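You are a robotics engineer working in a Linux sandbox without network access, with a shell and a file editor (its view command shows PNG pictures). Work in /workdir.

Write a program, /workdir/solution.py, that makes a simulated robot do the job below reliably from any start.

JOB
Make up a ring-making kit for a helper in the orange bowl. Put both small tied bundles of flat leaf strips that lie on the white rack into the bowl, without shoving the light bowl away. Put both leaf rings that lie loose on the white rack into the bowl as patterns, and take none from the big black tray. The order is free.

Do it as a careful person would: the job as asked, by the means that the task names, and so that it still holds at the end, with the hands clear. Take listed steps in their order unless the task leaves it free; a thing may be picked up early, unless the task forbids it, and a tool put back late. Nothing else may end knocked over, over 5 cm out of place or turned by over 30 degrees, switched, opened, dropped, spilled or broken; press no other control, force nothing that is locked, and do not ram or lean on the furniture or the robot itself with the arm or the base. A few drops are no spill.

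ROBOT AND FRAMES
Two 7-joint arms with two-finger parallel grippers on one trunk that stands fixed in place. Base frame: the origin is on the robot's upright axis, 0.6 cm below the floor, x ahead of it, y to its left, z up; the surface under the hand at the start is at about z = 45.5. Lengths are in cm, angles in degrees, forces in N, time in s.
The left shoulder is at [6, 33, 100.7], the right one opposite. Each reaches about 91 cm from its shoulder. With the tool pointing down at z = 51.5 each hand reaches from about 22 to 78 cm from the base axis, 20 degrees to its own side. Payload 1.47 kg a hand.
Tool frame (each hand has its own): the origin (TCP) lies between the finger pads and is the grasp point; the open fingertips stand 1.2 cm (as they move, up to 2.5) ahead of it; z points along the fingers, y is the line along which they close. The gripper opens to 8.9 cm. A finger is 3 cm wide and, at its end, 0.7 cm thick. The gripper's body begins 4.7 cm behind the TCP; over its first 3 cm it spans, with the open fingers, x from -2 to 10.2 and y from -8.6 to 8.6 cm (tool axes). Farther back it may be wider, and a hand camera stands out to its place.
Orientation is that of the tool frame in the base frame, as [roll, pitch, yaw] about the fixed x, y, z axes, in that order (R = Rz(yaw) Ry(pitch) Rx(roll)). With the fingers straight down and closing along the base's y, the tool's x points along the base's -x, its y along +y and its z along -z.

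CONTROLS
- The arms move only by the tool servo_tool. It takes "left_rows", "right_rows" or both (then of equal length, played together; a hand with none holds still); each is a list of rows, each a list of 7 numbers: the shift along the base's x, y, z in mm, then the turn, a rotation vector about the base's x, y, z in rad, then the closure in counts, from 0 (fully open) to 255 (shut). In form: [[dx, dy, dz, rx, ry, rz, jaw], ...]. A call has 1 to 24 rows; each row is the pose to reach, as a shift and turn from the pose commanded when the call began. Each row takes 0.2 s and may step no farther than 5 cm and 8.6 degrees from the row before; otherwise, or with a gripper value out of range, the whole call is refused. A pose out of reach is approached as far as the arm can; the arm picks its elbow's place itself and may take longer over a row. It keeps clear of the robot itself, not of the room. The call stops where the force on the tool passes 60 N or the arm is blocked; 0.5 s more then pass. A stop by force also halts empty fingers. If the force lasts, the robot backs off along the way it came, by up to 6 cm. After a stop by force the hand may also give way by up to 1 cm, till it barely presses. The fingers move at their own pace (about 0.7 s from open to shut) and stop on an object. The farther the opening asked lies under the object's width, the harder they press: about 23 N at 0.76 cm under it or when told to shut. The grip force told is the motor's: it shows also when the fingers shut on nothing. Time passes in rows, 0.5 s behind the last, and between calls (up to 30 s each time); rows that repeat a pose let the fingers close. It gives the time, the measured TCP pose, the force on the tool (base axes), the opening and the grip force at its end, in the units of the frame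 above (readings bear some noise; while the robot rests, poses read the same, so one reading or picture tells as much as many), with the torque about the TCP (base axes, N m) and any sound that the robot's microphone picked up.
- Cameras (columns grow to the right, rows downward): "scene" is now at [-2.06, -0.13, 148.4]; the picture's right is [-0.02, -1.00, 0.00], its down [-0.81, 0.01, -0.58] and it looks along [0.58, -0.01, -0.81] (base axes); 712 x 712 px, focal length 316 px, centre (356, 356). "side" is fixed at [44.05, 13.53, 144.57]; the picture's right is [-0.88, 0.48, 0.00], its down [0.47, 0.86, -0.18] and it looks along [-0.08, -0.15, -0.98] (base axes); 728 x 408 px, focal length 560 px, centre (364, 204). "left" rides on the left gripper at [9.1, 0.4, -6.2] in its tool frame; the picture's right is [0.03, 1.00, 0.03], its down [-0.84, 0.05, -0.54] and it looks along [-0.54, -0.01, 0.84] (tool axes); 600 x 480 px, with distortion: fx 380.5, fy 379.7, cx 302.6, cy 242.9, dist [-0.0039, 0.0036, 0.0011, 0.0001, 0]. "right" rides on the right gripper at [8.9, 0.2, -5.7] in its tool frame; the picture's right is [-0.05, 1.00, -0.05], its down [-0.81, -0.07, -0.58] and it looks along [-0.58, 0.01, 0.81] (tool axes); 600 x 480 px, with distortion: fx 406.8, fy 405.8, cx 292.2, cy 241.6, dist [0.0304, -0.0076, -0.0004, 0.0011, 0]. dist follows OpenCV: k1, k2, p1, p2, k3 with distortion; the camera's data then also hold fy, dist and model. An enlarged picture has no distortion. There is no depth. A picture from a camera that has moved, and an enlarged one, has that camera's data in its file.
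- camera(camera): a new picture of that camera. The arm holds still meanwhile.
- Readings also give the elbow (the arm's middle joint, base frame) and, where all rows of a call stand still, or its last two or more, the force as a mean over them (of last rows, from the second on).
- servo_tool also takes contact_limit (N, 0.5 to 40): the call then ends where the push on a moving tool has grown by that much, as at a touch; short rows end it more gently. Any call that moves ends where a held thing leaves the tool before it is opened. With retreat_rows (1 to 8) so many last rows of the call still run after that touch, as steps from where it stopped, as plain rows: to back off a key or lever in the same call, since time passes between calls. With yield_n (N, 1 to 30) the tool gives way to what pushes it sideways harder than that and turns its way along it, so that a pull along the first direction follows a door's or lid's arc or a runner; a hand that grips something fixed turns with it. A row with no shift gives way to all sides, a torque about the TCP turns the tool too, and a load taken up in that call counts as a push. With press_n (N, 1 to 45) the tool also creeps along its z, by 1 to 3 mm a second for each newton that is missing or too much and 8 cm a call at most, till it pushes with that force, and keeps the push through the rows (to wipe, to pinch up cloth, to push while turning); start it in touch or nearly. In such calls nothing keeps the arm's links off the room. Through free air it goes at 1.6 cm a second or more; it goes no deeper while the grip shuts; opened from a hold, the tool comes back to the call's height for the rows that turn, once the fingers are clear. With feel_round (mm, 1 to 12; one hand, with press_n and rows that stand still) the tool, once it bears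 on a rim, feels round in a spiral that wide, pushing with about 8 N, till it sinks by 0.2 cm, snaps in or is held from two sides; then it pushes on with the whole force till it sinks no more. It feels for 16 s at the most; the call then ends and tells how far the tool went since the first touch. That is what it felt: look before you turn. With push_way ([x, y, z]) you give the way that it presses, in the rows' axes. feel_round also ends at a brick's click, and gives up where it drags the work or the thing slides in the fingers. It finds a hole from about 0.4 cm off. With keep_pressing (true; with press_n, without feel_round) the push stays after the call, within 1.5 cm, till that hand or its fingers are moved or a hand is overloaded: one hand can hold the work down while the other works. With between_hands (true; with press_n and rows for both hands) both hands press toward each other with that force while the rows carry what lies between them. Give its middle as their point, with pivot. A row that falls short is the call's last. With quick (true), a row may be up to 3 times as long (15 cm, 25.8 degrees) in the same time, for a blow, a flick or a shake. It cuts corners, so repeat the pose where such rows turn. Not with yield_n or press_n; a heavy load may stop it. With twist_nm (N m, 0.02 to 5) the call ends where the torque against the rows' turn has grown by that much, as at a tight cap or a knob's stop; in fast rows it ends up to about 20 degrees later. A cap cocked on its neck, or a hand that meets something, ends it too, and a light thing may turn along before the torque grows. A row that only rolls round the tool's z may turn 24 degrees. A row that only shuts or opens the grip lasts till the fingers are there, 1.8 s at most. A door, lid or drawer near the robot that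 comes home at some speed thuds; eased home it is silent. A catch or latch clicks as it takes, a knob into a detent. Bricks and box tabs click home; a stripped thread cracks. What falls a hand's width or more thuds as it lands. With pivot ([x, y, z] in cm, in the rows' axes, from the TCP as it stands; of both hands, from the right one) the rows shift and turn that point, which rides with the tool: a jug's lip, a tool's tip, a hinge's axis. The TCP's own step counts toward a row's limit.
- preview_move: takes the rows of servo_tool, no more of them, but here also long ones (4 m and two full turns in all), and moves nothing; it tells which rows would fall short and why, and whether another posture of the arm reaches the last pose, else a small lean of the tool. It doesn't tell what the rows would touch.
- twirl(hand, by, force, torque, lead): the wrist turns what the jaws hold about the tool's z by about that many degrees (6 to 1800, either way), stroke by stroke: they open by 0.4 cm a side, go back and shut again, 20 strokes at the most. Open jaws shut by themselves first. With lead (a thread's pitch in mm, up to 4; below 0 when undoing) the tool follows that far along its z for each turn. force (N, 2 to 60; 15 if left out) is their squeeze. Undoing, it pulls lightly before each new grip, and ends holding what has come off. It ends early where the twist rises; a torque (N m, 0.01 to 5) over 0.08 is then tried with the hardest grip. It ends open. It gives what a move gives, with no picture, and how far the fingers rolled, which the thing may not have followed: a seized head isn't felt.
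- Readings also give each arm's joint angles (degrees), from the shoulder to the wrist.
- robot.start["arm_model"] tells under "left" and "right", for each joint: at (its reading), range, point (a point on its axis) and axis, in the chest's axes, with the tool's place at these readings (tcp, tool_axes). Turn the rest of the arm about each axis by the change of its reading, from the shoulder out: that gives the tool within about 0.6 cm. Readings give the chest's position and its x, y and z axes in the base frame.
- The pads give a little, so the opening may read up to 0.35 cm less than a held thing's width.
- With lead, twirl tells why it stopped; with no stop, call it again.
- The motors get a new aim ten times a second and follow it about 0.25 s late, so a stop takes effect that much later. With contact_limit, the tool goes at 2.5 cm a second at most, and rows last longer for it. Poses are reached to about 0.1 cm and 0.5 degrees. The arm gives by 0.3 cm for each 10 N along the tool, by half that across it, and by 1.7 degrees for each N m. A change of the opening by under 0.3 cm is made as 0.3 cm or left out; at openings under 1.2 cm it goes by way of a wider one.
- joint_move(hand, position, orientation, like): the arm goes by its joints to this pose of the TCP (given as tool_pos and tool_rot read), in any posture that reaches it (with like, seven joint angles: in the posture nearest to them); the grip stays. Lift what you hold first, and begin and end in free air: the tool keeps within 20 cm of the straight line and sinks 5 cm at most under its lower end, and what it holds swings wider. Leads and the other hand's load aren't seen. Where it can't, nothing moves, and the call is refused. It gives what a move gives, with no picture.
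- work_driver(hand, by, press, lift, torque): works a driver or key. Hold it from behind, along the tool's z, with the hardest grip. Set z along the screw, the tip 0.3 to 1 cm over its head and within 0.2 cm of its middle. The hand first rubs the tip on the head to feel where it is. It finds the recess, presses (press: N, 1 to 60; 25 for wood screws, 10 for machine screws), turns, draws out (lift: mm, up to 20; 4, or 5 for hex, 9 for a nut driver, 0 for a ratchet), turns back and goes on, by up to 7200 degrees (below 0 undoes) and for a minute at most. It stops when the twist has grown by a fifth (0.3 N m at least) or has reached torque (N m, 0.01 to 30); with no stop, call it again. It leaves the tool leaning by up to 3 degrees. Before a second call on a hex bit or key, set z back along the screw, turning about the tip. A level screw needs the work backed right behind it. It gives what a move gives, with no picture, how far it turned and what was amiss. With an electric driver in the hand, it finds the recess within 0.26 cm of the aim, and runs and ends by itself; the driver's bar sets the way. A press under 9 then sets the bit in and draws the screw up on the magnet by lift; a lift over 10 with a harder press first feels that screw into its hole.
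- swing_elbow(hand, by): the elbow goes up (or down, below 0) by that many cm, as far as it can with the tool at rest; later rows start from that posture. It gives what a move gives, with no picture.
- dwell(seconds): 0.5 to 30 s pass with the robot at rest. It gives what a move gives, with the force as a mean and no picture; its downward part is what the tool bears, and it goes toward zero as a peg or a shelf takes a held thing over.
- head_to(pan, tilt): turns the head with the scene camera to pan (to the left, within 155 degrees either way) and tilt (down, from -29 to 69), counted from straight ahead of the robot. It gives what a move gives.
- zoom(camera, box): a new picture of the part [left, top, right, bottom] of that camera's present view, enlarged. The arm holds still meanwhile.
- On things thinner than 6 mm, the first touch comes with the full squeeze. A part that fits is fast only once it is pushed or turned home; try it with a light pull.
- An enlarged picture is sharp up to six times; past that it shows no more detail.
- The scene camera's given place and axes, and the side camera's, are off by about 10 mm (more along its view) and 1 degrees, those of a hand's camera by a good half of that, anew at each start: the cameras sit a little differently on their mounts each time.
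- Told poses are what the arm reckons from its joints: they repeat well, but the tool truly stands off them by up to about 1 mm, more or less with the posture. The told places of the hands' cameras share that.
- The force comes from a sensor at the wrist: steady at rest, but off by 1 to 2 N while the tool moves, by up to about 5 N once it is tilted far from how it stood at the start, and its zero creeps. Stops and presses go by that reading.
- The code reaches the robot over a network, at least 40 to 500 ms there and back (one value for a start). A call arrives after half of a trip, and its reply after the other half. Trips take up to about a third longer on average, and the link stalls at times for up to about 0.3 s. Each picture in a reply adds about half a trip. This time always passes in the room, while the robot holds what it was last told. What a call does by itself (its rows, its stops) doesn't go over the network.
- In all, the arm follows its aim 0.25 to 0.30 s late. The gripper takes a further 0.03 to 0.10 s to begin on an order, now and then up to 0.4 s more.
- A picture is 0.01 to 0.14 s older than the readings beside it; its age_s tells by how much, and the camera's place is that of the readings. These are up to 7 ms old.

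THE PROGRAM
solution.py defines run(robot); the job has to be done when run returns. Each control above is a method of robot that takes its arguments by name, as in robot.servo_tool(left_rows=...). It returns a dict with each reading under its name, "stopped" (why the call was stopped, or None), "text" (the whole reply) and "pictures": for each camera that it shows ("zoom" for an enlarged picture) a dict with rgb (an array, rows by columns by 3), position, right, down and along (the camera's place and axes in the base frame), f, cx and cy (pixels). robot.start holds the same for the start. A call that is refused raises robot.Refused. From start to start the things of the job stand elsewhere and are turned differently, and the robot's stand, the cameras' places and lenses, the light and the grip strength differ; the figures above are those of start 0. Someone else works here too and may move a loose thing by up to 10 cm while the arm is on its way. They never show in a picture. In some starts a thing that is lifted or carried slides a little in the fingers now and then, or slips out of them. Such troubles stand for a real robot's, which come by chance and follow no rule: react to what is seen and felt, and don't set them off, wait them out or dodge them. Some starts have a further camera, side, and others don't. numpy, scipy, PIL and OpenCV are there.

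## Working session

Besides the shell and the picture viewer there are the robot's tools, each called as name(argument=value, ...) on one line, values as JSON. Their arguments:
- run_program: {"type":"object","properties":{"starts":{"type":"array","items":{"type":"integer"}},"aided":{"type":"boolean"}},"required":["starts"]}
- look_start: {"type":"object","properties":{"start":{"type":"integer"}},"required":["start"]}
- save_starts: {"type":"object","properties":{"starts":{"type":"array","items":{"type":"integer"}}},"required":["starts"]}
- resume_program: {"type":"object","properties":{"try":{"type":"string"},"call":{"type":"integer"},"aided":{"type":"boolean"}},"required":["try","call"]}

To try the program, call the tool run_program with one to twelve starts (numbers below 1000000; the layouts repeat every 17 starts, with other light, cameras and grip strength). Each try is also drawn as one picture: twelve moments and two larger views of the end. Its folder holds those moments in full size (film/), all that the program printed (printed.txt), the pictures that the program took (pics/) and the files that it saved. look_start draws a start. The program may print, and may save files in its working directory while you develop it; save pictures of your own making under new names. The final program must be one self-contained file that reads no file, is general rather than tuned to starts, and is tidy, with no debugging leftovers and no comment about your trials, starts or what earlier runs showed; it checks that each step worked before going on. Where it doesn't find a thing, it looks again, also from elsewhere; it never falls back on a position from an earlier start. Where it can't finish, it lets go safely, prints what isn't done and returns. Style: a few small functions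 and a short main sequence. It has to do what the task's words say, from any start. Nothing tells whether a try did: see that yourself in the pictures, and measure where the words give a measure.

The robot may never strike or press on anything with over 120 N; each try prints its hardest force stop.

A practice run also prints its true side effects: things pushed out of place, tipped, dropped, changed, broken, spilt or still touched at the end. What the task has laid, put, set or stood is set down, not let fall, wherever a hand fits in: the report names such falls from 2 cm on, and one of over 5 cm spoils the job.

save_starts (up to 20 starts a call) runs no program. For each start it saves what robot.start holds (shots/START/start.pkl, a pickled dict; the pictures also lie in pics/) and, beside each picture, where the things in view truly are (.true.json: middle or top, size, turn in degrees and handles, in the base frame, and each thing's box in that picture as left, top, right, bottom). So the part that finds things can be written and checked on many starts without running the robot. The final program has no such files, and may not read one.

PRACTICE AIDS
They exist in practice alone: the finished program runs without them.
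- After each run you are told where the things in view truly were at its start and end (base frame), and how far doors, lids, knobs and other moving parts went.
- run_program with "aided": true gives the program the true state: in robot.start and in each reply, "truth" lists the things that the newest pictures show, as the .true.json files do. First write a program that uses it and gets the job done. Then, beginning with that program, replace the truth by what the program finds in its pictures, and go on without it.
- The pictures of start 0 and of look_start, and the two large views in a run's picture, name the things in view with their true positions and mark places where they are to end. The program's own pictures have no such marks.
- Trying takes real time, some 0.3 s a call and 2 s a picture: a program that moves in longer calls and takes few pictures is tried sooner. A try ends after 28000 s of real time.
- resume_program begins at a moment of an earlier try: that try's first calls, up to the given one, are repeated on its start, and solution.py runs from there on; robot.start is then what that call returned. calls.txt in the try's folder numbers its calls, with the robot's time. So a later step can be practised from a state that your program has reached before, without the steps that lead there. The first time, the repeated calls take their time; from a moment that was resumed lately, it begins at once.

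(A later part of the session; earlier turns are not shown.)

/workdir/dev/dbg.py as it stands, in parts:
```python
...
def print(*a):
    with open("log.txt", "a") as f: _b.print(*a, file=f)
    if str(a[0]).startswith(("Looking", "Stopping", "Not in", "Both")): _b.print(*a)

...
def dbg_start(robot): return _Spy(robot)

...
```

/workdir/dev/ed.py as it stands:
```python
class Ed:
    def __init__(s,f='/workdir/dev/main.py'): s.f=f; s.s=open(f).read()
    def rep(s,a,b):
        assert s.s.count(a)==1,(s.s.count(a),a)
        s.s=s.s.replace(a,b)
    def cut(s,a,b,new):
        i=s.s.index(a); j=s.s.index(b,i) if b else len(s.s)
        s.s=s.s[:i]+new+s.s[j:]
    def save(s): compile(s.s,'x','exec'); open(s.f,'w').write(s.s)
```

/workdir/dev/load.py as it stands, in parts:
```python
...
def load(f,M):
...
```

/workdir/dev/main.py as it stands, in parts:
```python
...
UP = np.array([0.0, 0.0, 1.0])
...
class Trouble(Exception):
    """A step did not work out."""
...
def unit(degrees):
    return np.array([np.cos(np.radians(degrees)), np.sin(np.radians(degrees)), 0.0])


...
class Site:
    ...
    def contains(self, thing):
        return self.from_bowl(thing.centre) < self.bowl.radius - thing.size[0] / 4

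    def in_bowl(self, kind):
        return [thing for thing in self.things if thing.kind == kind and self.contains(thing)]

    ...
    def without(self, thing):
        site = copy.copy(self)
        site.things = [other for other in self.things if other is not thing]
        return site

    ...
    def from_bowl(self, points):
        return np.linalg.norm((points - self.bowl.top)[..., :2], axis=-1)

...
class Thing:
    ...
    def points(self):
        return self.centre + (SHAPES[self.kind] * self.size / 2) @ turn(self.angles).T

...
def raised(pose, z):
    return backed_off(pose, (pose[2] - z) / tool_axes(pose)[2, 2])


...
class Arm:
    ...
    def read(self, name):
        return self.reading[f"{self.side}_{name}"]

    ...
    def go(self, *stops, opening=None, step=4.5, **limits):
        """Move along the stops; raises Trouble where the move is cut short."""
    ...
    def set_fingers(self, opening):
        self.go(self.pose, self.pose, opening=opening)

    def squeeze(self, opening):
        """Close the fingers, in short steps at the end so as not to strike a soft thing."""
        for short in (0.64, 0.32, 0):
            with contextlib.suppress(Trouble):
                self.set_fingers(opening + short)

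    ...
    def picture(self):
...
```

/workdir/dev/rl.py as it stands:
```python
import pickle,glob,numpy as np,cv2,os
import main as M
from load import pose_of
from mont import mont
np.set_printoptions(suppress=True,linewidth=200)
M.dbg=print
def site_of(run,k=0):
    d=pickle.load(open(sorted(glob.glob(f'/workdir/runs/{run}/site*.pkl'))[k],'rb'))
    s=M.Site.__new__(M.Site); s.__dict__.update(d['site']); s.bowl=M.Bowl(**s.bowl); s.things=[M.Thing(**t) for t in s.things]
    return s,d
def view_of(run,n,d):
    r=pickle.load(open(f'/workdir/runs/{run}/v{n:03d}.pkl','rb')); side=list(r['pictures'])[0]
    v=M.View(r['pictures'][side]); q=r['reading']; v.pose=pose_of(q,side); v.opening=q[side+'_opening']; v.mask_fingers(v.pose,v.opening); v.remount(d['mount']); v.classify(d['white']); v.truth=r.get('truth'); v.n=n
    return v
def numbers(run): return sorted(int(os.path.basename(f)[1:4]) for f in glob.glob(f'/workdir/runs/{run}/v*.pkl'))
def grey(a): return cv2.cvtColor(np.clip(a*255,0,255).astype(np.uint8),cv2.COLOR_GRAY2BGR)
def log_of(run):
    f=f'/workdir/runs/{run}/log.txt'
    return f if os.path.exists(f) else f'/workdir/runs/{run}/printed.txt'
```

```bash
cd /workdir; ls runs/044_start45 | grep -v "^v[0-9]" | head -20; grep -v "preview\|^plan\|^  #" runs/044_start45/log.txt | cut -c1-220 | head -120
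```

```text
calls.txt
film
film.png
log.txt
pics
printed.txt
site036.pkl
site097.pkl
site243.pkl
site303.pkl
solution.py
  swing
  swing
support [19755  1389   906   532   171     8     3     3     0     0     0     0     0     0]
bowl now [37.76 17.48 48.57]
   (weak ring [ 85.5 -12.4  44.4] [216.  90.   0.] 0.55 )
   (weak ring [ 85.5 -12.6  44.4] [133.  90.   0.] 0.51 )
   (weak ring [ 80.2 -11.8  44.4] [153.  90.   0.] 0.48 )
   (weak ring [78.7  6.6 44.4] [102.  90.   0.] 0.48 )
   (weak ring [79.   6.8 44.4] [21. 90.  0.] 0.46 )
SITE right floor 42.75 bowl [37.76 17.48 48.57] 9.04 rim [ 36.3 -11.6  50.6] 263.0 mount [-0.22 -0.02 -0.07 -0.69 -0.12 -0.13]
   ring [51.85 -8.19 44.4 ] [5. 0. 0.] 0.83 [3.94 3.94 3.3 ]
   ring [64.84 -7.85 44.4 ] [1. 0. 0.] 0.73 [3.95 3.95 3.31]
   bundle [35.5  -7.1  43.95] [175.   0.   0.] 0.93 [15.19  3.3   2.4 ]
   bundle [43.66  1.37 43.95] [165.   0.   0.] 0.87 [15.19  3.3   2.4 ]
grip clearance [1.5  1.8  2.5  2.47] opening 5.36 shift 0.0
bowl now None
close look #40 ring [64.8  -7.83 44.4 ] [3. 0. 0.] score 0.57 err [ 0.   -0.03 -0.3 ] yaw -95.0 tilt 4
bowl now None
close look #43 ring [64.72 -7.9  44.4 ] [-0.  0.  0.] score 0.72 err [-0.08 -0.1  -0.3 ] yaw -95.0 tilt 4
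bowl now None
close look #46 ring [64.75 -7.88 44.4 ] [-8.  0.  0.] score 0.75 err [-0.05 -0.08 -0.3 ] yaw -95.0 tilt 4
   in hand 0.11
Looking again: TEST DROP of the ring at -0.19
bowl now [37.75 17.47 48.57]
   (weak ring [ 85.3 -12.4  44.4] [220.  90.   0.] 0.5 )
   (weak ring [78.5  6.6 44.4] [105.  90.   0.] 0.47 )
   (weak ring [ 85.5 -12.6  44.4] [139.  90.   0.] 0.47 )
   (weak ring [78.9  6.8 44.4] [21. 90.  0.] 0.46 )
SITE right floor 42.75 bowl [37.75 17.47 48.57] 9.04 rim [ 36.3 -11.6  50.6] 263.0 mount [-0.22 -0.02 -0.07 -0.69 -0.12 -0.13]
   ring [51.89 -8.2  44.4 ] [-18.   0.   0.] 0.84 [3.94 3.94 3.3 ]
   ring [62.18 -6.6  44.73] [187.  90.   0.] 0.66 [4.09 4.09 3.43]
   bundle [35.48 -7.1  43.95] [175.   0.   0.] 0.93 [15.19  3.3   2.4 ]
   bundle [43.61  1.37 43.95] [165.   0.   0.] 0.87 [15.19  3.3   2.4 ]
grip clearance [2.81 3.48 3.62 4.11] opening 5.34 shift 0.0
bowl now None
close look #101 ring [62.1  -6.68 44.73] [188.  90.   0.] score 0.77 err [-0.1  -0.18 -0.07] yaw -172.0 tilt 86
bowl now None
close look #104 ring [62.09 -6.63 44.73] [185.  90.   0.] score 0.74 err [-0.11 -0.13 -0.07] yaw -172.0 tilt 86
bowl now None
close look #107 ring [62.06 -6.64 44.73] [187.  90.   0.] score 0.72 err [-0.14 -0.14 -0.07] yaw -172.0 tilt 86
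   in hand 0.94
lifted #114 tcp [61.68 -7.79 55.01] | ring [61.8, -7.4, 53.2] yaw -172.0 tilt 86 z [50.5, 55.8]
release [-2.95 -1.43 -2.84] [277.  90.   0.] toward 158.0 clear [1.2]
bowl now [37.74 17.49 48.57]
over bowl #118 tcp [35.04 15.92 55.2 ] | bowl [37.8, 17.6, 45.9] yaw -90.0 tilt 0 z [42.9, 48.8] | ring [34.7, 16.0, 53.4] yaw -81.0 tilt 86 z [50.7, 56.0]
   in hand 1.0
lowered #122 tcp [35.01 15.92 47.9 ] | bowl [37.8, 17.6, 45.9] yaw -90.0 tilt 0 z [42.9, 48.8] | ring [34.7, 16.0, 46.1] yaw -82.0 tilt 86 z [43.4, 48.7]
bowl now [37.76 17.47 48.57]
in bowl #131 ring [35.53 16.22 45.73] [285.  90.   0.] score 0.96 err [ 0.03 -0.08  0.33] yaw -76.0 tilt 90
grip clearance [1.76 2.57 3.02 3.02] opening 5.19 shift 0.0
bowl now None
close look #135 ring [51.78 -8.24 44.4 ] [-17.   0.   0.] score 0.91 err [-0.02 -0.14 -0.2 ] yaw -82.0 tilt 0
bowl now None
close look #138 ring [51.76 -8.26 44.4 ] [-11.   0.   0.] score 0.91 err [-0.04 -0.16 -0.2 ] yaw -82.0 tilt 0
bowl now None
close look #141 ring [51.75 -8.25 44.4 ] [-14.   0.   0.] score 0.91 err [-0.05 -0.15 -0.2 ] yaw -82.0 tilt 0
   in hand 1.0
lifted #148 tcp [51.65 -8.24 54.34] | ring [51.7, -8.1, 52.9] yaw -82.0 tilt 0 z [51.2, 54.6]
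release [ 0.23  3.14 -2.96] [16.  0.  0.] toward 158.0 clear [0.8]
bowl now [37.76 17.53 48.57]
over bowl #152 tcp [38.02 20.56 54.72] | bowl [37.8, 17.6, 45.9] yaw -90.0 tilt 0 z [42.9, 48.8] | ring [38.0, 20.8, 53.2] yaw -53.0 tilt 0 z [51.6, 54.9] | ring [35.5, 16.3, 45.4] yaw -76.0 tilt 90 z [42.8, 47.9]
   in hand 1.0
lowered #156 tcp [38.04 20.53 47.53] | bowl [37.8, 17.6, 45.9] yaw -90.0 tilt 0 z [42.9, 48.8] | ring [38.0, 20.7, 46.1] yaw -52.0 tilt 0 z [44.4, 47.7] | ring [35.5, 16.3, 45.4] yaw -76.0 tilt 90 z [42.8, 47.9]
bowl now [37.75 17.47 48.57]
in bowl #165 ring [37.97 19.9  45.61] [15.  0.  0.] score 0.86 err [-0.03 -0.1   0.31] yaw -58.0 tilt 0
in bowl #165 ring [35.53 16.26 45.73] [285.  90.   0.] score 0.95 err [ 0.03 -0.04  0.33] yaw -76.0 tilt 90
grip clearance [2.61 3.18 3.96 4.32] opening 4.55 shift 0.0
bowl now [37.73 17.41 48.57]
close look #169 bundle [43.42  1.4  43.95] [165.   0.   0.] score 0.90 err [-0.28  0.   -0.25] yaw -15.0 tilt 0
bowl now [37.73 17.41 48.57]
close look #172 bundle [43.45  1.4  43.95] [165.   0.   0.] score 0.89 err [-0.25  0.   -0.25] yaw -15.0 tilt 0
bowl now None
close look #175 bundle [43.41  1.41 43.95] [165.   0.   0.] score 0.89 err [-0.29  0.01 -0.25] yaw -15.0 tilt 0
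   in hand 0.97
   hold 0.87 [-0.  -0.3 -0.1] [-2.  0.  0.]
lifted #182 tcp [43.37  1.41 53.96] | ndle [43.7, 1.3, 52.5] yaw -15.0 tilt 0 z [51.3, 53.8]
release [-1.22 -2.84  0.35] [188.   0.  14.] toward 158.0 clear [1.24]
bowl now [37.72 17.47 48.57]
over bowl #186 tcp [36.84 14.6  56.29] | bowl [37.8, 17.6, 45.9] yaw -90.0 tilt 0 z [42.9, 48.8] | ndle [36.8, 14.6, 54.8] yaw 7.0 tilt 14 z [51.7, 57.9] | ring [38.0, 20.0, 45.3] yaw -58.0 tilt 0 z [43.6, 46.9] | ring [
   in hand 0.97
   hold 0.94 [-0.  -0.2 -0.7] [-2.  0.  5.]
lowered #190 tcp [36.86 14.62 51.08] | bowl [37.8, 17.6, 45.9] yaw -90.0 tilt 0 z [42.9, 48.8] | ndle [36.8, 14.6, 49.6] yaw 7.0 tilt 14 z [46.5, 52.7] | ring [38.0, 20.0, 45.3] yaw -58.0 tilt 0 z [43.6, 46.9] | ring [35
bowl now [37.73 17.44 48.57]
in bowl #199 bundle [36.18 15.53 47.87] [192.   0.  16.] score 0.90 err [-0.12 -0.07 -0.23] yaw 12.0 tilt 22
grip clearance [0.64 1.44 1.86 2.42] opening 4.98 shift 0.0
bowl now None
close look #203 bundle [35.35 -7.19 43.95] [175.   0.   0.] score 0.94 err [-0.15 -0.09 -0.25] yaw -6.0 tilt 0
bowl now None
close look #206 bundle [35.67 -7.62 43.95] [174.   0.   0.] score 0.03 err [-1.53 -5.62 -0.25] yaw -10.0 tilt 0
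Looking again: the bundle or the bowl is no longer where it was
bowl now [37.73 17.45 48.57]
   (weak ring [ 85.3 -12.2  44.4] [224.  90.   0.] 0.5 )
   (weak ring [ 85.5 -12.5  44.4] [147.  90.   0.] 0.46 )
SITE right floor 42.75 bowl [37.73 17.45 48.57] 9.04 rim [ 36.3 -11.6  50.6] 263.0 mount [-0.22 -0.02 -0.07 -0.69 -0.12 -0.13]
   ring [37.95 19.88 45.61] [15.  0.  0.] 0.86 [3.94 3.94 3.3 ]
   ring [35.52 16.24 45.73] [285.  90.   0.] 0.95 [4.09 4.09 3.43]
   bundle [36.18 15.54 47.87] [192.   0.  16.] 0.9 [15.19  3.3   2.4 ]
   bundle [37.1  -2.   43.95] [171.   0.   0.] 0.92 [15.19  3.3   2.4 ]
grip clearance [2.34 2.61 3.73 5.07] opening 4.55 shift 0.0
bowl now [37.59 17.32 48.57]
close look #247 bundle [36.95 -2.05 43.95] [171.   0.   0.] score 0.94 err [-0.25 -0.05 -0.25] yaw -10.0 tilt 0
bowl now None
close look #250 bundle [36.95 -2.1  43.95] [171.   0.   0.] score 0.94 err [-0.25 -0.1  -0.25] yaw -10.0 tilt 0
bowl now None
close look #253 bundle [36.9  -2.08 43.95] [171.   0.   0.] score 0.93 err [-0.3  -0.08 -0.25] yaw -10.0 tilt 0
   in hand 0.26
Looking again: TEST DROP of the bundle at -0.39
bowl now [37.73 17.45 48.57]
   (weak ring [ 85.2 -12.4  44.4] [220.  90.   0.] 0.47 )
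   (weak ring [61.  -3.7 44.4] [80. 90.  0.] 0.47 )
   (weak ring [61.  -3.8 44.4] [-5. 90.  0.] 0.45 )
   (weak ring [ 85.3 -12.7  44.4] [133.  90.   0.] 0.45 )
SITE right floor 42.75 bowl [37.73 17.45 48.57] 9.04 rim [ 36.3 -11.6  50.6] 263.0 mount [-0.22 -0.02 -0.07 -0.69 -0.12 -0.13]
   ring [37.95 19.88 45.61] [15.  0.  0.] 0.86 [3.94 3.94 3.3 ]
   ring [35.52 16.24 45.73] [285.  90.   0.] 0.95 [4.09 4.09 3.43]
   bundle [36.18 15.54 47.87] [192.   0.  16.] 0.9 [15.19  3.3   2.4 ]
   bundle [37.43 -0.99 43.95] [174.   0.   0.] 0.92 [15.19  3.3   2.4 ]
grip clearance [2.75 3.42 4.34 5.29] opening 4.55 shift 0.0
bowl now [37.7  17.36 48.57]
close look #307 bundle [37.26 -1.03 43.95] [173.   0.   0.] score 0.94 err [-0.14 -0.13 -0.25] yaw -7.0 tilt 0
```

```bash
cd /workdir; sed -n 46,62p runs/044_start48/calls.txt | cut -c1-250; grep -v "preview\|^plan\|^  #\|weak" runs/044_start48/log.txt | cut -c1-200 | sed -n 1,50p; python3 dev/ringgrips.py 044 2>&1 | cut -c1-200 | head -40
```

```text
46 78.4 s camera
47 80.4 s servo_tool
48 81.7 s servo_tool
49 83.3 s servo_tool
50 85.1 s servo_tool
51 86.8 s servo_tool
52 88.3 s servo_tool
53 89.7 s dwell
54 89.9 s camera
55 91.2 s dwell
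56 92.4 s dwell
57 93.5 s dwell
58 94.7 s dwell
59 95.9 s dwell
60 97.0 s dwell
61 98.7 s servo_tool
62 102.5 s servo_tool
  swing
  swing
support [9319  651  451  172  135   29    0    0    0    0    0    0    0    0]
bowl now [35.55 14.52 51.18]
SITE right floor 45.12 bowl [35.55 14.52 51.18] 9.54 rim [ 37.1 -13.9  53.2] 271.0 mount [ 0.86 -0.    0.08 -0.33 -0.16  0.68]
   ring [66.96 -5.84 46.84] [-15.   0.   0.] 0.85 [4.11 4.11 3.45]
   ring [51.57 -5.41 46.84] [-0.  0.  0.] 0.83 [4.12 4.12 3.45]
   bundle [36.28 -7.41 46.38] [170.   0.   0.] 0.91 [16.03  3.48  2.53]
   bundle [36.    0.07 46.38] [0. 0. 0.] 0.87 [16.03  3.48  2.53]
grip clearance [1.49 2.11 2.92 2.87] opening 5.64 shift 0.0
bowl now None
close look #40 ring [66.81 -5.87 46.84] [-10.   0.   0.] score 0.78 err [ 0.01 -0.07 -0.26] yaw -88.0 tilt 4
bowl now None
close look #43 ring [66.84 -5.88 46.84] [-13.   0.   0.] score 0.86 err [ 0.04 -0.08 -0.26] yaw -88.0 tilt 4
bowl now None
close look #46 ring [66.75 -5.89 46.84] [-5.  0.  0.] score 0.87 err [-0.05 -0.09 -0.26] yaw -88.0 tilt 4
   in hand 0.0
Looking again: stopped in row 5 (right hand): the held thing left the tool; the commanded pose is now the measured one
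bowl now [35.55 14.52 51.18]
SITE right floor 45.12 bowl [35.55 14.52 51.18] 9.54 rim [ 37.1 -13.9  53.2] 271.0 mount [ 0.86 -0.    0.08 -0.33 -0.16  0.68]
   ring [68.22 -6.34 47.16] [96. 90.  0.] 0.88 [4.22 4.22 3.53]
   ring [51.59 -5.41 46.84] [-16.   0.   0.] 0.85 [4.11 4.11 3.44]
   bundle [36.34 -7.45 46.38] [170.   0.   0.] 0.91 [16.03  3.48  2.53]
   bundle [35.98  0.04 46.38] [0. 0. 0.] 0.87 [16.03  3.48  2.53]
grip clearance [1.27 2.12 2.98 3.46] opening 5.44 shift 0.0
bowl now None
close look #98 ring [68.35 -6.35 47.16] [96. 90.  0.] score 0.96 err [0.05 0.05 0.06] yaw -84.0 tilt 90
bowl now None
close look #101 ring [68.32 -6.36 47.16] [97. 90.  0.] score 0.96 err [0.02 0.04 0.06] yaw -84.0 tilt 90
bowl now None
close look #104 ring [68.36 -6.35 47.16] [97. 90.  0.] score 0.95 err [0.06 0.05 0.06] yaw -84.0 tilt 90
   in hand 0.95
lifted #111 tcp [64.81 -5.56 58.02] | ring [65.4, -5.8, 55.6] yaw -84.0 tilt 90 z [53.0, 58.3]
release [-1.16  3.17 -3.05] [157.  90.   0.] toward 158.0 clear [1.32]
bowl now [35.59 14.56 51.18]
over bowl #115 tcp [33.8  17.11 58.4 ] | bowl [35.6, 14.5, 48.3] yaw -78.0 tilt 0 z [45.2, 51.4] | ring [34.3, 17.6, 56.0] yaw -23.0 tilt 90 z [53.4, 58.7]
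   in hand 1.0
lowered #119 tcp [33.86 17.09 50.71] | bowl [35.6, 14.5, 48.3] yaw -78.0 tilt 0 z [45.2, 51.4] | ring [34.4, 17.6, 48.3] yaw -23.0 tilt 90 z [45.7, 51.0]
bowl now [35.57 14.5  51.18]
in bowl #128 ring [34.73 16.94 48.12] [148.  90.   0.] score 0.94 err [ 0.13 -0.06  0.32] yaw -33.0 tilt 90
grip clearance [2.14 2.68 3.21 4.28] opening 5.3 shift 0.0
bowl now None
close look #132 ring [51.56 -5.42 46.84] [-12.   0.   0.] score 0.88 err [ 0.06 -0.02 -0.06] yaw -105.0 tilt 0
bowl now None
close look #135 ring [51.48 -5.43 46.84] [-1.  0.  0.] score 0.93 err [-0.02 -0.03 -0.06] yaw -105.0 tilt 0
bowl now None
close look #138 ring [51.44 -5.44 46.84] [-8.  0.  0.] score 0.94 err [-0.06 -0.04 -0.06] yaw -105.0 tilt 0
   in hand 1.0
lifted #145 tcp [51.48 -5.44 56.98] | ring [51.5, -5.4, 55.5] yaw -105.0 tilt 0 z [53.8, 57.2]
release [-2.95 -1.45 -3.11] [-8.  0.  0.] toward 158.0 clear [0.96]
start44 true [4.1, 3.8] est 3.95 open 3.63 rel 110 roll 3 - F first 0.0 min 0.0 mean 0.7
start44 true [4.0, 3.9] est 3.93 open 3.63 rel 179 roll 6 - F first 0.0 min 0.0 mean 0.9
start45 true [4.1, 3.9] est 4.09 open 3.75 rel 179 roll -3 - F first 0.0 min 0.0 mean 0.5
start45 true [4.1, 3.9] est 3.94 open 3.61 rel  63 roll 0 - F first 0.1 min 0.0 mean 0.7
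start46 true [4.2, 3.9] est 4.04 open 3.72 rel  44 roll -6 - F first 0.0 min 0.0 mean 1.6
start47 true [4.2, 4.0] est 4.07 open 3.76 rel  52 roll -3 - F first 0.1 min 0.1 mean 1.8
start47 true [4.2, 4.0] est 4.19 open 3.72 rel   0 roll 3 - F first 0.0 min 0.0 mean 0.3
start48 true [4.3, 4.0] est 4.22 open 3.85 rel 179 roll -6 - F first 0.1 min 0.1 mean 1.0
start48 true [4.2, 4.0] est 4.11 open 3.81 rel  58 roll 0 - F first 0.1 min 0.0 mean 2.0
start49 true [4.2, 4.0] est 4.03 open 3.65 rel  43 roll -3 - F first 0.0 min 0.0 mean 2.9
start49 true [4.2, 4.0] est 4.34 open 3.8 rel 179 roll -6 - F first 0.0 min 0.0 mean 0.3
```

```bash
cd /workdir; grep -H "left the tool" runs/037_*/log.txt runs/044_*/log.txt runs/043*/log.txt | grep -v Looking | sed 's/\[ *-\?[0-9]\+ \+-\?[0-9]\+ .*\] F/ F/' | cut -c1-200; cat dev/exp_close.py | head -60
```

```text
runs/037_start110/log.txt:  #50 t96 l [ 67.8   3.7  44.4 -26.4   3.4  24.2] err 0.05  F [0.1, -0.2, 0.2] open 3.32 0.8 stopped in row 2 (left hand): the held thing left the tool; the commanded pose is
runs/037_start19/log.txt:  #49 t78 r [67.7 -9.2 47.4 51.4 -6.  17.9] err 0.06  F [-0.1, 0.0, 0.0] open 3.96 0.1 stopped in row 2 (right hand): the held thing left the tool; the commanded pose is now t
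runs/037_start19/log.txt:  #50 t80 r [67.8 -9.2 47.5 51.4 -6.  17.9] err 0.06  F [-0.2, -0.1, 0.0] open 3.67 0.9 stopped in row 2 (right hand): the held thing left the tool; the commanded pose is now 
runs/037_start41/log.txt:  #85 t163 l [  54.4    2.8   54.4 -119.     0.2   12. ] err 2.19  F [0.1, 0.0, -0.4] open 3.49 0.0 stopped in row 5 (left hand): the held thing left the tool; the commanded p
runs/037_start42/log.txt:  #83 t130 l [ 55.    1.2  43.7 -43.7  -2.9   5.9] err 0.01  F [-0.1, 0.0, -0.2] open 3.6 1.1 stopped in row 2 (left hand): the held thing left the tool; the commanded pose is
runs/037_start43/log.txt:  #50 t91 l [ 66.8  -4.4  47.4 -38.2   2.9  24. ] err 0.01  F [-0.7, -0.2, 0.2] open 3.63 3.6 stopped in row 2 (left hand): the held thing left the tool; the commanded pose is
runs/037_start43/log.txt:  #84 t147 l [ 55.4  -3.8  47.  -41.9   0.1   6. ] err 0.10  F [-0.4, -0.2, 0.0] open 3.67 2.3 stopped in row 2 (left hand): the held thing left the tool; the commanded pose i
runs/044_start45/log.txt:  #50 t84 r [64.4 -8.1 46.5 46.4 -3.  11.6] err 0.04  F [-0.6, -0.1, 0.1] open 3.84 0.1 stopped in row 2 (right hand): the held thing left the tool; the commanded pose is now 
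runs/044_start47/log.txt:  #50 t100 r [ 63.4 -16.1  48.   48.3  -2.6   0.2] err 0.02  F [0.0, 0.2, 0.5] open 3.8 2.7 stopped in row 2 (right hand): the held thing left the tool; the commanded pose is 
runs/044_start48/log.txt:  #49 t83 r [66.3 -6.1 49.  45.  -6.1 12. ] err 0.09  F [0.2, 0.3, 0.0] open 4.11 1.2 stopped in row 2 (right hand): the held thing left the tool; the commanded pose is now th
runs/044_start48/log.txt:  #50 t85 r [66.2 -6.1 49.  45.  -6.1 12. ] err 0.04  F [0.1, 0.2, -0.1] open 4.05 1.3 stopped in row 2 (right hand): the held thing left the tool; the commanded pose is now t
runs/044_start48/log.txt:  #51 t87 r [64.5 -6.6 56.5 45.  -6.1 12. ] err 1.81  F [0.0, 0.5, -0.2] open 3.72 0.0 stopped in row 5 (right hand): the held thing left the tool; the commanded pose is now t
runs/044_start49/log.txt:  #84 t153 r [ 52.6 -15.8  47.8  44.3   0.1  -0.1] err 0.10  F [0.0, 0.0, 0.1] open 4.03 0.2 stopped in row 2 (right hand): the held thing left the tool; the commanded pose is


def run(robot):
    arm = Arm(robot, "right")
    arm.asked_opening = 4.9
    base = arm.pose
    base[:2] = [54.6, -9.2]
    rng = np.random.default_rng(1)
    out = []
    for k in range(CYCLES):
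        pose = base + [*rng.uniform(-0.2, 0.2, 2), 0, -90 * k / CYCLES, 0, 0]
        arm.go(pose, pose)
        res = close(robot, arm)
        fs = []
        for _ in range(2):
            arm.reading = robot.dwell(seconds=0.5); fs.append(arm.read("grip_force"))
        out.append("%s %.2f %s" % (res, arm.read("opening"), "/".join(map(str, fs))))
        arm.set_fingers(4.9)
    print("; ".join(out))


def jaw_rows(openings):
    return [[0, 0, 0, 0, 0, 0, 255 * (1 - o / FULL_OPENING)] for o in openings]
```

```bash
cd /workdir; cat dev/exp_lift.py; cat dev/build.py; cd dev; cp main.py main_v7.py; python3 - <<'E'
from ed import Ed
e=Ed()
e.rep('''        for short in (0.64, 0.32, 0):
            with contextlib.suppress(Trouble):
                self.set_fingers(opening + short)
''','''        for short in (0.64, 0.32, 0):
            for _ in range(3):  # an unsteady first touch can halt the fingers
                with contextlib.suppress(Trouble):
                    self.set_fingers(opening + short)
                    break
''')
e.save()
E
cat > exp_48.py <<'E'


def run(robot):
    robot = dbg_start(robot)
    arm = Arm(robot, "right")
    arm.asked_opening = 5.64
    arm.squeeze(0.91 * 4.11)
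    for _ in range(3):
        arm.reading = robot.dwell(seconds=0.5); _b.print(arm.read("opening"), arm.read("grip_force"))
    arm.picture()
    try:
        arm.go(raised(arm.pose, 56.5), step=1.5)
    except Trouble as t:
        _b.print(t)
    _b.print(arm.reading["text"])
    arm.picture()
    _b.print(open("log.txt").read())
E
cd ..; python3 dev/build.py dbg dev/exp_48.py
```

```text
def run(robot):
    arm = Arm(robot, SIDE)
    arm.asked_opening = W + 1.25
    base = arm.pose
    def ring():
        t = robot.camera(camera=SIDE)["truth"]
        return min((np.array(u["centre"]) for u in t if u["name"] == "leaf ring"), key=lambda c: np.linalg.norm(c - arm.pose[:3]))
    out = []
    for k in range(CYCLES):
        c = ring()
        pose = np.r_[c[:2], base[2], base[3] + TURN * k / CYCLES, 0, 0]
        arm.go(pose, pose)
        s = []
        for o in (SHARE * W + 0.64, SHARE * W + 0.32, SHARE * W):
            try: arm.set_fingers(o)
            except Trouble: s.append("L")
        def feel():
            s.append(arm.read("grip_force"))
            for _ in range(2):
                arm.reading = robot.dwell(seconds=0.5); s.append(arm.read("grip_force"))
        feel(); s.append("o%.2f" % arm.read("opening"))
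        up = pose + [0, 0, 1.8, 0, 0, 0]
        try:
            arm.go(up, up + [0, 2, 0, 10, 0, 0], up, up + [0, 2, 0, -10, 0, 0], up, step=3)
            robot.dwell(seconds=10); feel()
            s.append("dz%.1f" % (ring()[2] - c[2] - 1.8))
            arm.go(pose)
        except Trouble: s.append("LOST")
        arm.set_fingers(W + 1.25)
        out.append(" ".join(map(str, s)))
    print("; ".join(out))
import sys
s=open('/workdir/dev/main.py').read()
mode=sys.argv[1]
if mode=='final':
    s=''.join(l for l in s.splitlines(True) if '#DBG' not in l)
else:
    s+=open('/workdir/dev/dbg.py').read()+'\nLOOKS = %s\n'%(mode=='looks')
    if len(sys.argv)>2: s+=open(sys.argv[2]).read()
open('/workdir/solution.py','w').write(s)
compile(s,'solution.py','exec')
print(len(s.splitlines()),'lines')
1263 lines
```

resume_program(try="044_start48", call=47, aided=true)

```text
start 48: the program ran to its end; ended at 96 s after 13 calls; force stops 0; side effects: stray ring is still touched; picture: runs/045_start48/film.png
truly, at the start (base frame, cm): fresh strip bundle middle [36.3, -7.4, 46.5], turned -11.0 degrees; orange bowl middle [35.6, 14.5, 48.3], turned -78.0 degrees; fresh strip bundle middle [36.0, 0.0, 46.5], turned 0.0 degrees; leaf ring middle [51.5, -5.4, 46.9], turned -105.0 degrees; leaf ring middle [66.8, -5.8, 47.1], turned -88.0 degrees; leaf ring middle [56.5, -33.0, 53.6], turned -4.0 degrees; leaf ring middle [55.8, -24.3, 51.0], turned -154.0 degrees; leaf ring middle [47.1, -21.2, 52.7], turned 175.0 degrees; leaf ring middle [68.8, -26.5, 54.0], turned 86.0 degrees; leaf ring middle [55.1, -29.0, 51.2], turned 124.0 degrees; leaf ring middle [50.9, -23.8, 50.9], turned 44.0 degrees; leaf ring middle [60.5, -29.4, 51.3], turned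 -121.0 degrees; leaf ring middle [54.6, -18.2, 50.4], turned 92.0 degrees; leaf ring middle [48.4, -33.3, 53.1], turned 171.0 degrees; leaf ring middle [42.0, -26.9, 54.1], turned 7.0 degrees; leaf strip middle [62.4, 20.4, 56.6], turned -118.0 degrees
truly, at the end (base frame, cm): fresh strip bundle middle [36.3, -7.4, 46.5], turned -11.0 degrees; orange bowl middle [35.6, 14.5, 48.3], turned -78.0 degrees; fresh strip bundle middle [36.0, 0.0, 46.5], turned 0.0 degrees; leaf ring middle [51.5, -5.4, 46.9], turned -105.0 degrees; leaf ring middle [65.2, -6.1, 54.5], turned -84.0 degrees; leaf strip middle [62.1, -7.0, 45.3], turned -17.0 degrees; leaf strip middle [67.3, -1.5, 45.5], turned 10.0 degrees; rib offcut middle [56.8, -9.2, 45.3], turned 16.0 degrees; leaf ring middle [66.4, -18.4, 49.4], turned 28.0 degrees; leaf strip middle [70.8, -0.3, 45.3], turned 7.0 degrees; rib offcut middle [73.6, -9.4, 45.3], turned 144.0 degrees; leaf strip middle [62.9, 4.3, 46.3], turned -29.0 degrees; leaf ring middle [72.6, -18.0, 49.7], turned -45.0 degrees; leaf ring middle [61.0, -18.8, 47.3], turned 176.0 degrees; leaf strip middle [71.7, 4.0, 46.4], turned -9.0 degrees; leaf ring middle [54.6, -18.2, 50.4], turned 92.0 degrees
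3.92 4.2
3.92 3.7
3.92 3.5
clock: 94.6
left_tool_pos: [42.01, 45.03, 85.02]
left_tool_rot: [179.9, -0.2, -100.2]
left_wrist_force: [0.1, 0.1, -0.3]
left_moment: [-0.01, 0.01, 0.0]
left_opening: 8.89
left_grip_force: 0.0
left_joint angles: [-23.5, -6.2, 5.0, 145.0, 1.0, 41.4, -119.5]
left_elbow: [8.0, 33.4, 130.4]
right_tool_pos: [64.47, -6.6, 56.47]
right_tool_rot: [173.8, -11.9, 46.3]
right_wrist_force: [0.0, 0.3, 0.0]
right_moment: [-0.04, 0.0, -0.01]
right_opening: 3.92
right_grip_force: 3.4
right_joint angles: [36.9, 70.7, -12.2, 83.5, 31.8, 15.3, -41.5]
right_elbow: [30.1, -16.29, 105.51]
right joints allow a turn about the tool's z of: [230.0, -190.0]
chest position: [-0.0, -0.01, 100.7]
chest axes: [[1.0, 0.0, 0.0], [0.0, 1.0, 0.0], [0.0, 0.0, 1.0]]
head pan, tilt: [-6.5, 56.4]
  #1 t82 r [66.3 -6.  49.  45.  -6.  12. ] err 0.08 [ 35  88 -13  63  31  18 -38] F [0.0, 0.1, -0.2] open 4.4 0.0 
  #2 t83 r [66.3 -6.1 49.  45.  -6.1 12. ] err 0.10 [ 35  87 -13  64  31  18 -38] F [0.2, 0.3, 0.0] open 4.11 0.7 stopped in row 2 (right hand): the held thing left the tool; the commanded pose is now the measured one
  #3 t84 r [66.2 -6.1 49.  45.  -6.1 12. ] err 0.01 [ 35  87 -13  64  31  18 -38] F [0.1, 0.3, 0.0] open 4.11 1.2 
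  #4 t86 r [66.2 -6.1 49.  45.  -6.1 12. ] err 0.03 [ 35  87 -13  64  31  18 -38] F [0.1, 0.2, 0.2] open 3.92 5.4 stopped in row 2 (right hand): the held thing left the tool; the commanded pose is now the measured one
  #5 t87 r [66.2 -6.1 49.1 45.  -6.1 12. ] err 0.00 [ 35  87 -13  64  31  18 -38] F [0.1, 0.2, 0.1] open 3.92 3.8 
  #11 t95 r [64.5 -6.6 56.5 45.  -6.1 12. ] err 0.05 [ 37  71 -12  84  32  15 -42] F [0.0, 0.3, 0.0] open 3.92 3.4
```

```bash
cd /workdir; python3 dev/build.py final; cat dev/slides.py; python3 dev/slides.py 044 2>&1 | cut -c1-220 | head -40
```

```text
1168 lines
"""True motion of held things relative to the tool."""
from rl import *; import re,sys
for run in sorted(os.path.basename(r) for a in sys.argv[1:] for r in glob.glob(f'/workdir/runs/{a}*')):
    L=open(log_of(run)).read().split('\n'); out=[]
    def truth(n,kind,near):
        r=pickle.load(open(f'/workdir/runs/{run}/v{n:03d}.pkl','rb')); side=list(r['pictures'])[0]; p=pose_of(r['reading'],side)
        c=[t for t in r.get('truth',[]) if t['name'] in('leaf ring','fresh strip bundle') and kind in t['name']]
        return (min(c,key=lambda t:np.linalg.norm(t['centre']-(p[:3] if near is None else near))) if c else None),p
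    for i,l in enumerate(L):
        m=re.match(r'close look #(\d+) (\w+) \[(.*?)\]',l)
        if m:
            kind=m[2]; u,_=truth(int(m[1]),kind,np.array(m[3].split(),float)); g=re.search(r'\[(.*?)\]',L[i+1])
            if g and u: grip=np.array(g[1].split(),float); rel=(u['centre']-grip[:3])@M.tool_axes(grip); ax=M.unit(u['yaw'])@M.tool_axes(grip)
        m=re.match(r'(lifted|over bowl|lowered) #(\d+)',l)
        if m and int(m[2]) in numbers(run):
            u,p=truth(int(m[2]),kind,None)
            if m[1]=='lifted': out.append('| '+kind[0])
            if u:
                d=(u['centre']-p[:3])@M.tool_axes(p)-rel; dt=u['tilt']-abs(np.degrees(np.arcsin((M.tool_axes(p)@ax)[2])))
                out.append('%.1f,%.1f'%(d[0],d[2])+(',%.0f'%dt if kind=='bundle' else ''))
    print(run[-7:],*out)
start44 | r -0.1,0.1 -0.1,0.1 -0.1,0.0 | r 0.1,-0.1 0.1,-0.0 0.1,-0.1 | b 0.0,-0.0,1 -0.0,-0.0,0 -0.1,-0.1,0
start45 | r -0.0,0.0 -0.1,-0.0 -0.1,-0.0 | r -0.0,0.0 0.0,0.1 -0.0,0.0 | b -0.1,0.1,-0 -0.0,0.1,-0 -0.0,0.1,0 | b -0.1,0.0,-0 -0.0,0.1,0 -0.0,0.0,-0
start46 | r 0.0,0.0 -0.0,0.0 -0.1,0.1 -0.0,0.0,-0 | b 0.1,-0.0,-0 0.1,0.1,-0 0.0,-0.0,-0
start47 | r 0.1,-0.0 0.1,-0.0 0.1,-0.1 -0.0,-0.1 -0.0,-0.0 | b 0.0,0.1,-0 -0.0,0.0,0 -0.0,0.1,0 | b 0.0,0.1,1 0.0,0.0,2 -0.0,-0.0,1 | b 0.0,0.0,-0 0.1,0.0,-0 0.0,0.0,-0
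start48 | r -0.1,0.1 -0.1,0.1 -0.0,0.1 | r -0.0,-0.0 0.0,0.0 -0.0,0.1 | b 0.0,0.1,-0 0.1,0.1,-0 0.1,0.1,0
start49 | r 0.0,0.1 0.1,0.2 0.1,0.2 0.0,-0.0 0.1,-0.0 | b -0.0,0.0,-0 0.2,0.0,-0 0.1,-0.1,-0 | b -0.0,0.0,-0 0.0,0.0,-0 -0.0,-0.0,-0
```

```bash
cd /workdir; cat > dev/strips.py <<'E'
import pickle,glob,sys,numpy as np
run=sys.argv[1]; seen=[]
for f in sorted(glob.glob(f'/workdir/runs/{run}/v*.pkl')):
    r=pickle.load(open(f,'rb'))
    for t in r.get('truth',[]):
        if 'strip' in t['name'] and 'bundle' not in t['name']:
            c=np.array(t['centre'])
            if not any(np.linalg.norm(c-d)<0.6 and abs((t['yaw']-y+90)%180-90)<6 for d,y in seen):
                seen.append((c,t['yaw'])); print(f[-8:-4],t['name'],c,t['yaw'],t['tilt'])
E
python3 dev/strips.py 044_start45 | cut -c1-120
```

```text
v006 leaf strip [60.6 20.6 51.2] -93.0 3
v006 leaf strip [63.7 17.9 53.8] -125.0 14
v006 leaf strip [62.1 28.8 51.1] -86.0 0
v006 leaf strip [64.9 30.3 53.5] -91.0 12
v006 leaf strip [67.2 17.9 54.2] -74.0 8
v006 leaf strip [67.8 24.3 54. ] -89.0 9
v006 leaf strip [67.8 25.8 53.8] -72.0 9
v006 leaf strip [68.3 27.5 54.2] -116.0 8
v012 leaf strip [53.7  4.4 43.4] 6.0 3
v012 leaf strip [55.9  6.  43.7] 3.0 3
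v012 leaf strip [54.9  5.7 43.1] -3.0 0
v012 leaf strip [69.2 16.5 53.4] -174.0 0
v021 leaf strip [62.2  2.4 44. ] -36.0 27
v021 leaf strip [59.9 -8.2 43. ] -24.0 0
v024 leaf strip [71.3 15.6 54.2] -134.0 6
v024 leaf strip [70.8 17.1 53.6] -79.0 1
v024 leaf strip [70.5 19.2 53.9] -108.0 6
v024 leaf strip [73.7 20.3 55.2] -124.0 7
v030 leaf strip [66.4  4.7 44.5] -10.0 6
v030 leaf strip [64.1  6.1 44.3] 1.0 2
v033 leaf strip [65.3 -4.5 43. ] -10.0 0
v043 leaf strip [69.9 -0.8 43.9] -17.0 35
v046 leaf strip [70.6  1.1 44.1] -17.0 9
v046 leaf strip [75.9 -5.7 44.3] 13.0 16
v057 leaf strip [64.5 -4.1 43. ] -7.0 0
v057 leaf strip [69.5 -2.2 43. ] -4.0 0
v107 leaf strip [65.8  3.7 43.3] -13.0 0
v169 leaf strip [62.4  5.4 43.7] -7.0 4
v297 leaf strip [68.   4.4 44.7] 22.0 5
```

```bash
cd /workdir; grep -v "preview\|^plan\|^  #\|weak" runs/044_start44/log.txt | cut -c1-200 | grep -A40 "DROP of the bundle" | head -40; python3 - <<'E'
import pickle,glob,numpy as np
from PIL import Image
fs=sorted(glob.glob('/workdir/runs/044_start44/v*.pkl'))
print([f[-8:-4] for f in fs[-16:]])
ims=[]
for f in (fs[-11],fs[-10],fs[-2],fs[-1]):
    r=pickle.load(open(f,'rb')); p=list(r['pictures'].values())[0]; ims.append(np.array(p['rgb'],np.uint8))
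Image.fromarray(np.vstack([np.hstack(ims[:2]),np.hstack(ims[2:])])).resize((900,720)).save('/tmp/m44.png')
E
```

```text
Looking again: TEST DROP of the bundle at 0.71
bowl now [38.65 35.47 49.96]
SITE left floor 43.90 bowl [38.65 35.47 49.96] 9.38 rim [68.1 33.6 51.7] 355.5 mount [ 0.5   0.43 -0.25  0.16 -0.08  0.12]
   ring [35.03 33.95 47.14] [301.  90.   0.] 0.86 [3.93 3.93 3.29]
   ring [39.35 33.89 46.75] [370.   0.   0.] 0.87 [3.95 3.95 3.31]
   bundle [60.8  37.06 45.14] [68.  0.  0.] 0.93 [15.76  3.42  2.49]
   bundle [43.63 34.25 51.2 ] [91.  0.  0.] 0.89 [15.76  3.42  2.49]
grip clearance [1.35 2.4  3.42 4.21] opening 4.8 shift 0.0
bowl now None
close look #233 bundle [60.68 36.92 45.14] [68.  0.  0.] score 0.94 err [-0.12 -0.18 -0.16] yaw 67.0 tilt 0
bowl now None
close look #236 bundle [60.68 36.97 45.14] [68.  0.  0.] score 0.94 err [-0.12 -0.13 -0.16] yaw 67.0 tilt 0
bowl now None
close look #239 bundle [60.73 36.95 45.14] [68.  0.  0.] score 0.93 err [-0.07 -0.15 -0.16] yaw 67.0 tilt 0
   in hand 0.88
   hold 0.92 [ 0.1  0.1 -0.3] [ 0.  0. -0.]
lifted #246 tcp [59.87 36.13 55.59] | ndle [60.1, 36.4, 53.8] yaw 68.0 tilt 1 z [52.5, 55.1]
release [-2.86 -1.35  0.51] [ 84.   0. -14.] toward -96.0 clear [1.3]
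bowl now [38.6  35.56 49.96]
over bowl #250 tcp [35.82 34.48 58.22] | ndle [35.8, 34.4, 56.4] yaw 85.0 tilt 14 z [53.2, 59.6] | bowl [38.7, 35.5, 47.1] yaw -2.0 tilt 0 z [44.0, 50.1] | ring [35.0, 34.1, 46.9] yaw 124.0 tilt 72 z 
   in hand 0.93
   hold 0.91 [ 0.   0.  -0.3] [ 1.  0. -0.]
lowered #254 tcp [35.81 34.42 53.08] | ndle [35.8, 34.4, 51.3] yaw 86.0 tilt 14 z [48.1, 54.5] | bowl [38.7, 35.5, 47.1] yaw -2.0 tilt 0 z [44.0, 50.1] | ring [35.0, 34.1, 46.9] yaw 124.0 tilt 72 z [4
bowl now [38.58 35.49 49.96]
in bowl #263 bundle [36.72 34.52 49.86] [ 82.   0. -15.] score 0.89 err [ 0.02 -0.18  0.26] yaw 81.0 tilt 25
in bowl #263 bundle [43.64 34.29 50.96] [91.  0.  0.] score 0.88 err [ 0.04 -0.01 -0.44] yaw 91.0 tilt 0
Both rings and both bundles are in the bowl.
['v208', 'v211', 'v214', 'v217', 'v220', 'v223', 'v226', 'v229', 'v233', 'v236', 'v239', 'v246', 'v250', 'v254', 'v260', 'v263']
```

View /tmp/m44.png

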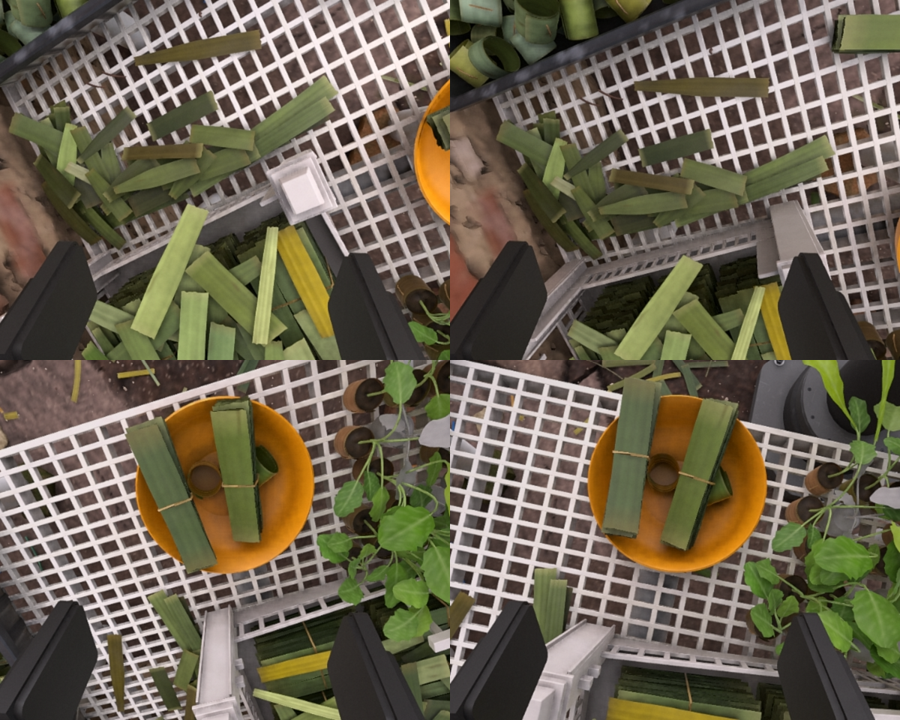

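```bash
cd /workdir; python3 - <<'E'
import re,glob,numpy as np
out=[]
for f in sorted(glob.glob('runs/0[1-4]*/log.txt')):
    rim=None; L=16; H=2.5
    for l in open(f):
        m=re.match(r'SITE \w+ floor (\S+) bowl \[(.*?)\] (\S+)',l)
        if m: b=np.array(m[2].split(),float); r=float(m[3]); L,H=1.68*r,.265*r; rim=b[2]
        m=re.match(r'(in bowl #\d+|  ) bundle \[(.*?)\] \[(.*?)\] (?:score )?(\S+)',l)
        if m and rim:
            c=np.array(m[2].split(),float); a=np.array(m[3].split(),float)
            if len(a)<3 or float(m[4])<0.4 or (m[1]=='  ' and np.linalg.norm((c-b)[:2])>7): continue
            low=c[2]-H/2*np.cos(np.radians(a[2]))-L/2*abs(np.sin(np.radians(a[2])))
            out.append((round(low-rim,2),f[5:-8],m[1],a[2]))
out.sort(reverse=True); print(len(out)); print(*out[:14],sep='\n'); print(np.percentile([o[0] for o in out],[5,50,95]))
E
grep -n "DROP of the bundle" -B8 runs/044_start44/log.txt | cut -c1-60
```

```text
141
(np.float64(-0.0), '044_start44', '  ', np.float64(0.0))
(np.float64(-0.24), '044_start44', 'in bowl #263', np.float64(0.0))
(np.float64(-1.72), '037_start108', 'in bowl #172', np.float64(-7.0))
(np.float64(-1.75), '044_start45', 'in bowl #337', np.float64(-10.0))
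(np.float64(-1.83), '023_start40', 'in bowl #165', np.float64(-9.0))
(np.float64(-1.95), '022_start18', 'in bowl #121', np.float64(10.0))
(np.float64(-2.31), '037_start26', 'in bowl #175', np.float64(8.0))
(np.float64(-2.31), '022_start26', 'in bowl #100', np.float64(-11.0))
(np.float64(-2.31), '022_start26', '  ', np.float64(-11.0))
(np.float64(-2.57), '037_start43', 'in bowl #175', np.float64(12.0))
(np.float64(-2.62), '025_start106', 'in bowl #166', np.float64(13.0))
(np.float64(-2.69), '023_start38', 'in bowl #164', np.float64(11.0))
(np.float64(-2.71), '037_start42', 'in bowl #174', np.float64(-12.0))
(np.float64(-2.87), '044_start49', 'in bowl #521', np.float64(12.0))
[-5.35 -3.7  -2.31]
163-plan [ 41.4  37.9  51.9 -87.2  -2.7  32.2] cost 3.87 str
164-preview every row is in reach
165-release [ 2.83 -1.41  0.13] [ 94.   0. -14.] toward -96.
166-  #184 t306 l [ 43.6  38.4  57.2 -90.4  -2.8  29.9] err 
167-  #185 t307 l [ 43.6  38.4  57.2 -90.   -2.8  29.9] err 
168-  #186 t309 l [ 43.6  38.4  57.2 -90.   -2.8  29.8] err 
169-  #187 t311 l [ 43.7  39.4  58.9 -90.   -2.8  29.8] err 
170-   in hand 0.37
171:Looking again: TEST DROP of the bundle at 0.71
```

```bash
cd /workdir/dev; python3 - <<'E'
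from ed import Ed
e=Ed()
e.rep('''        return self.from_bowl(thing.centre) < self.bowl.radius - thing.size[0] / 4
''','''        """Whether a thing lies in the bowl, rather than beside it or across its rim."""
        return (self.from_bowl(thing.centre) < self.bowl.radius - thing.size[0] / 4
                and thing.points()[:, 2].min() < self.bowl.top[2] - 0.9)
''')
e.rep('''    for thing in site.in_bowl(laid.kind)[::-1]:
''','''    for thing in [laid, *site.without(laid).in_bowl(laid.kind)]:
''')
e.rep('''        if seen.score < 0.4:
            raise Trouble(f"a {thing.kind} does not show where it was laid")
''','''        if seen.score < 0.4 or not site.contains(seen):
            raise Trouble(f"a {thing.kind} does not show in the bowl where it was laid")
''')
e.save()
E
cd ..; python3 dev/build.py looks
```

```text
1248 lines
```

resume_program(try="044_start44", call=229, aided=true)

```text
start 44: the simulator could not run this start; take another
```

```bash
cd /workdir; ls runs | tail -4; grep -n "across its rim" dev/main.py solution.py; sed -n 186,200p runs/044_start44/calls.txt; df -h /workdir | tail -1
```

```text
044_start47
044_start48
044_start49
045_start48
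dev/main.py:429:        """Whether a thing lies in the bowl, rather than beside it or across its rim."""
solution.py:429:        """Whether a thing lies in the bowl, rather than beside it or across its rim."""
186 308.9 s servo_tool
187 310.7 s servo_tool
188 312.4 s dwell
189 312.6 s camera
190 314.1 s dwell
191 315.4 s dwell
192 316.8 s dwell
193 318.1 s dwell
194 319.5 s dwell
195 320.7 s dwell
196 322.5 s servo_tool
197 324.3 s servo_tool
198 325.9 s dwell
199 326.2 s camera
200 329.2 s servo_tool
/dev/vda        252G  7.1G   75G   9% /
```

resume_program(try="044_start44", call=197, aided=true)

```text
start 44: the simulator could not run this start; take another
```

```bash
cd /workdir; cat > dev/onrim.py <<'E'


# TEST only: lay the first bundle across the rim
_slots = bundle_slots
_R = {"n": 0}
def bundle_slots(site, bundle, toward):
    _R["n"] += 1
    if _R["n"] > 1:
        yield from _slots(site, bundle, toward); return
    for h in range(-180, 180, 10):
        for side in (-1, 1):
            yield replace(bundle, centre=site.bowl.top + side * 0.5 * site.bowl.radius * unit(h + 90) + (bundle.size[2] / 2 + 0.1) * UP,
                          angles=np.array([h, 0, 0.0])), 0
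E
python3 dev/build.py dbg dev/onrim.py
```

```text
1261 lines
```

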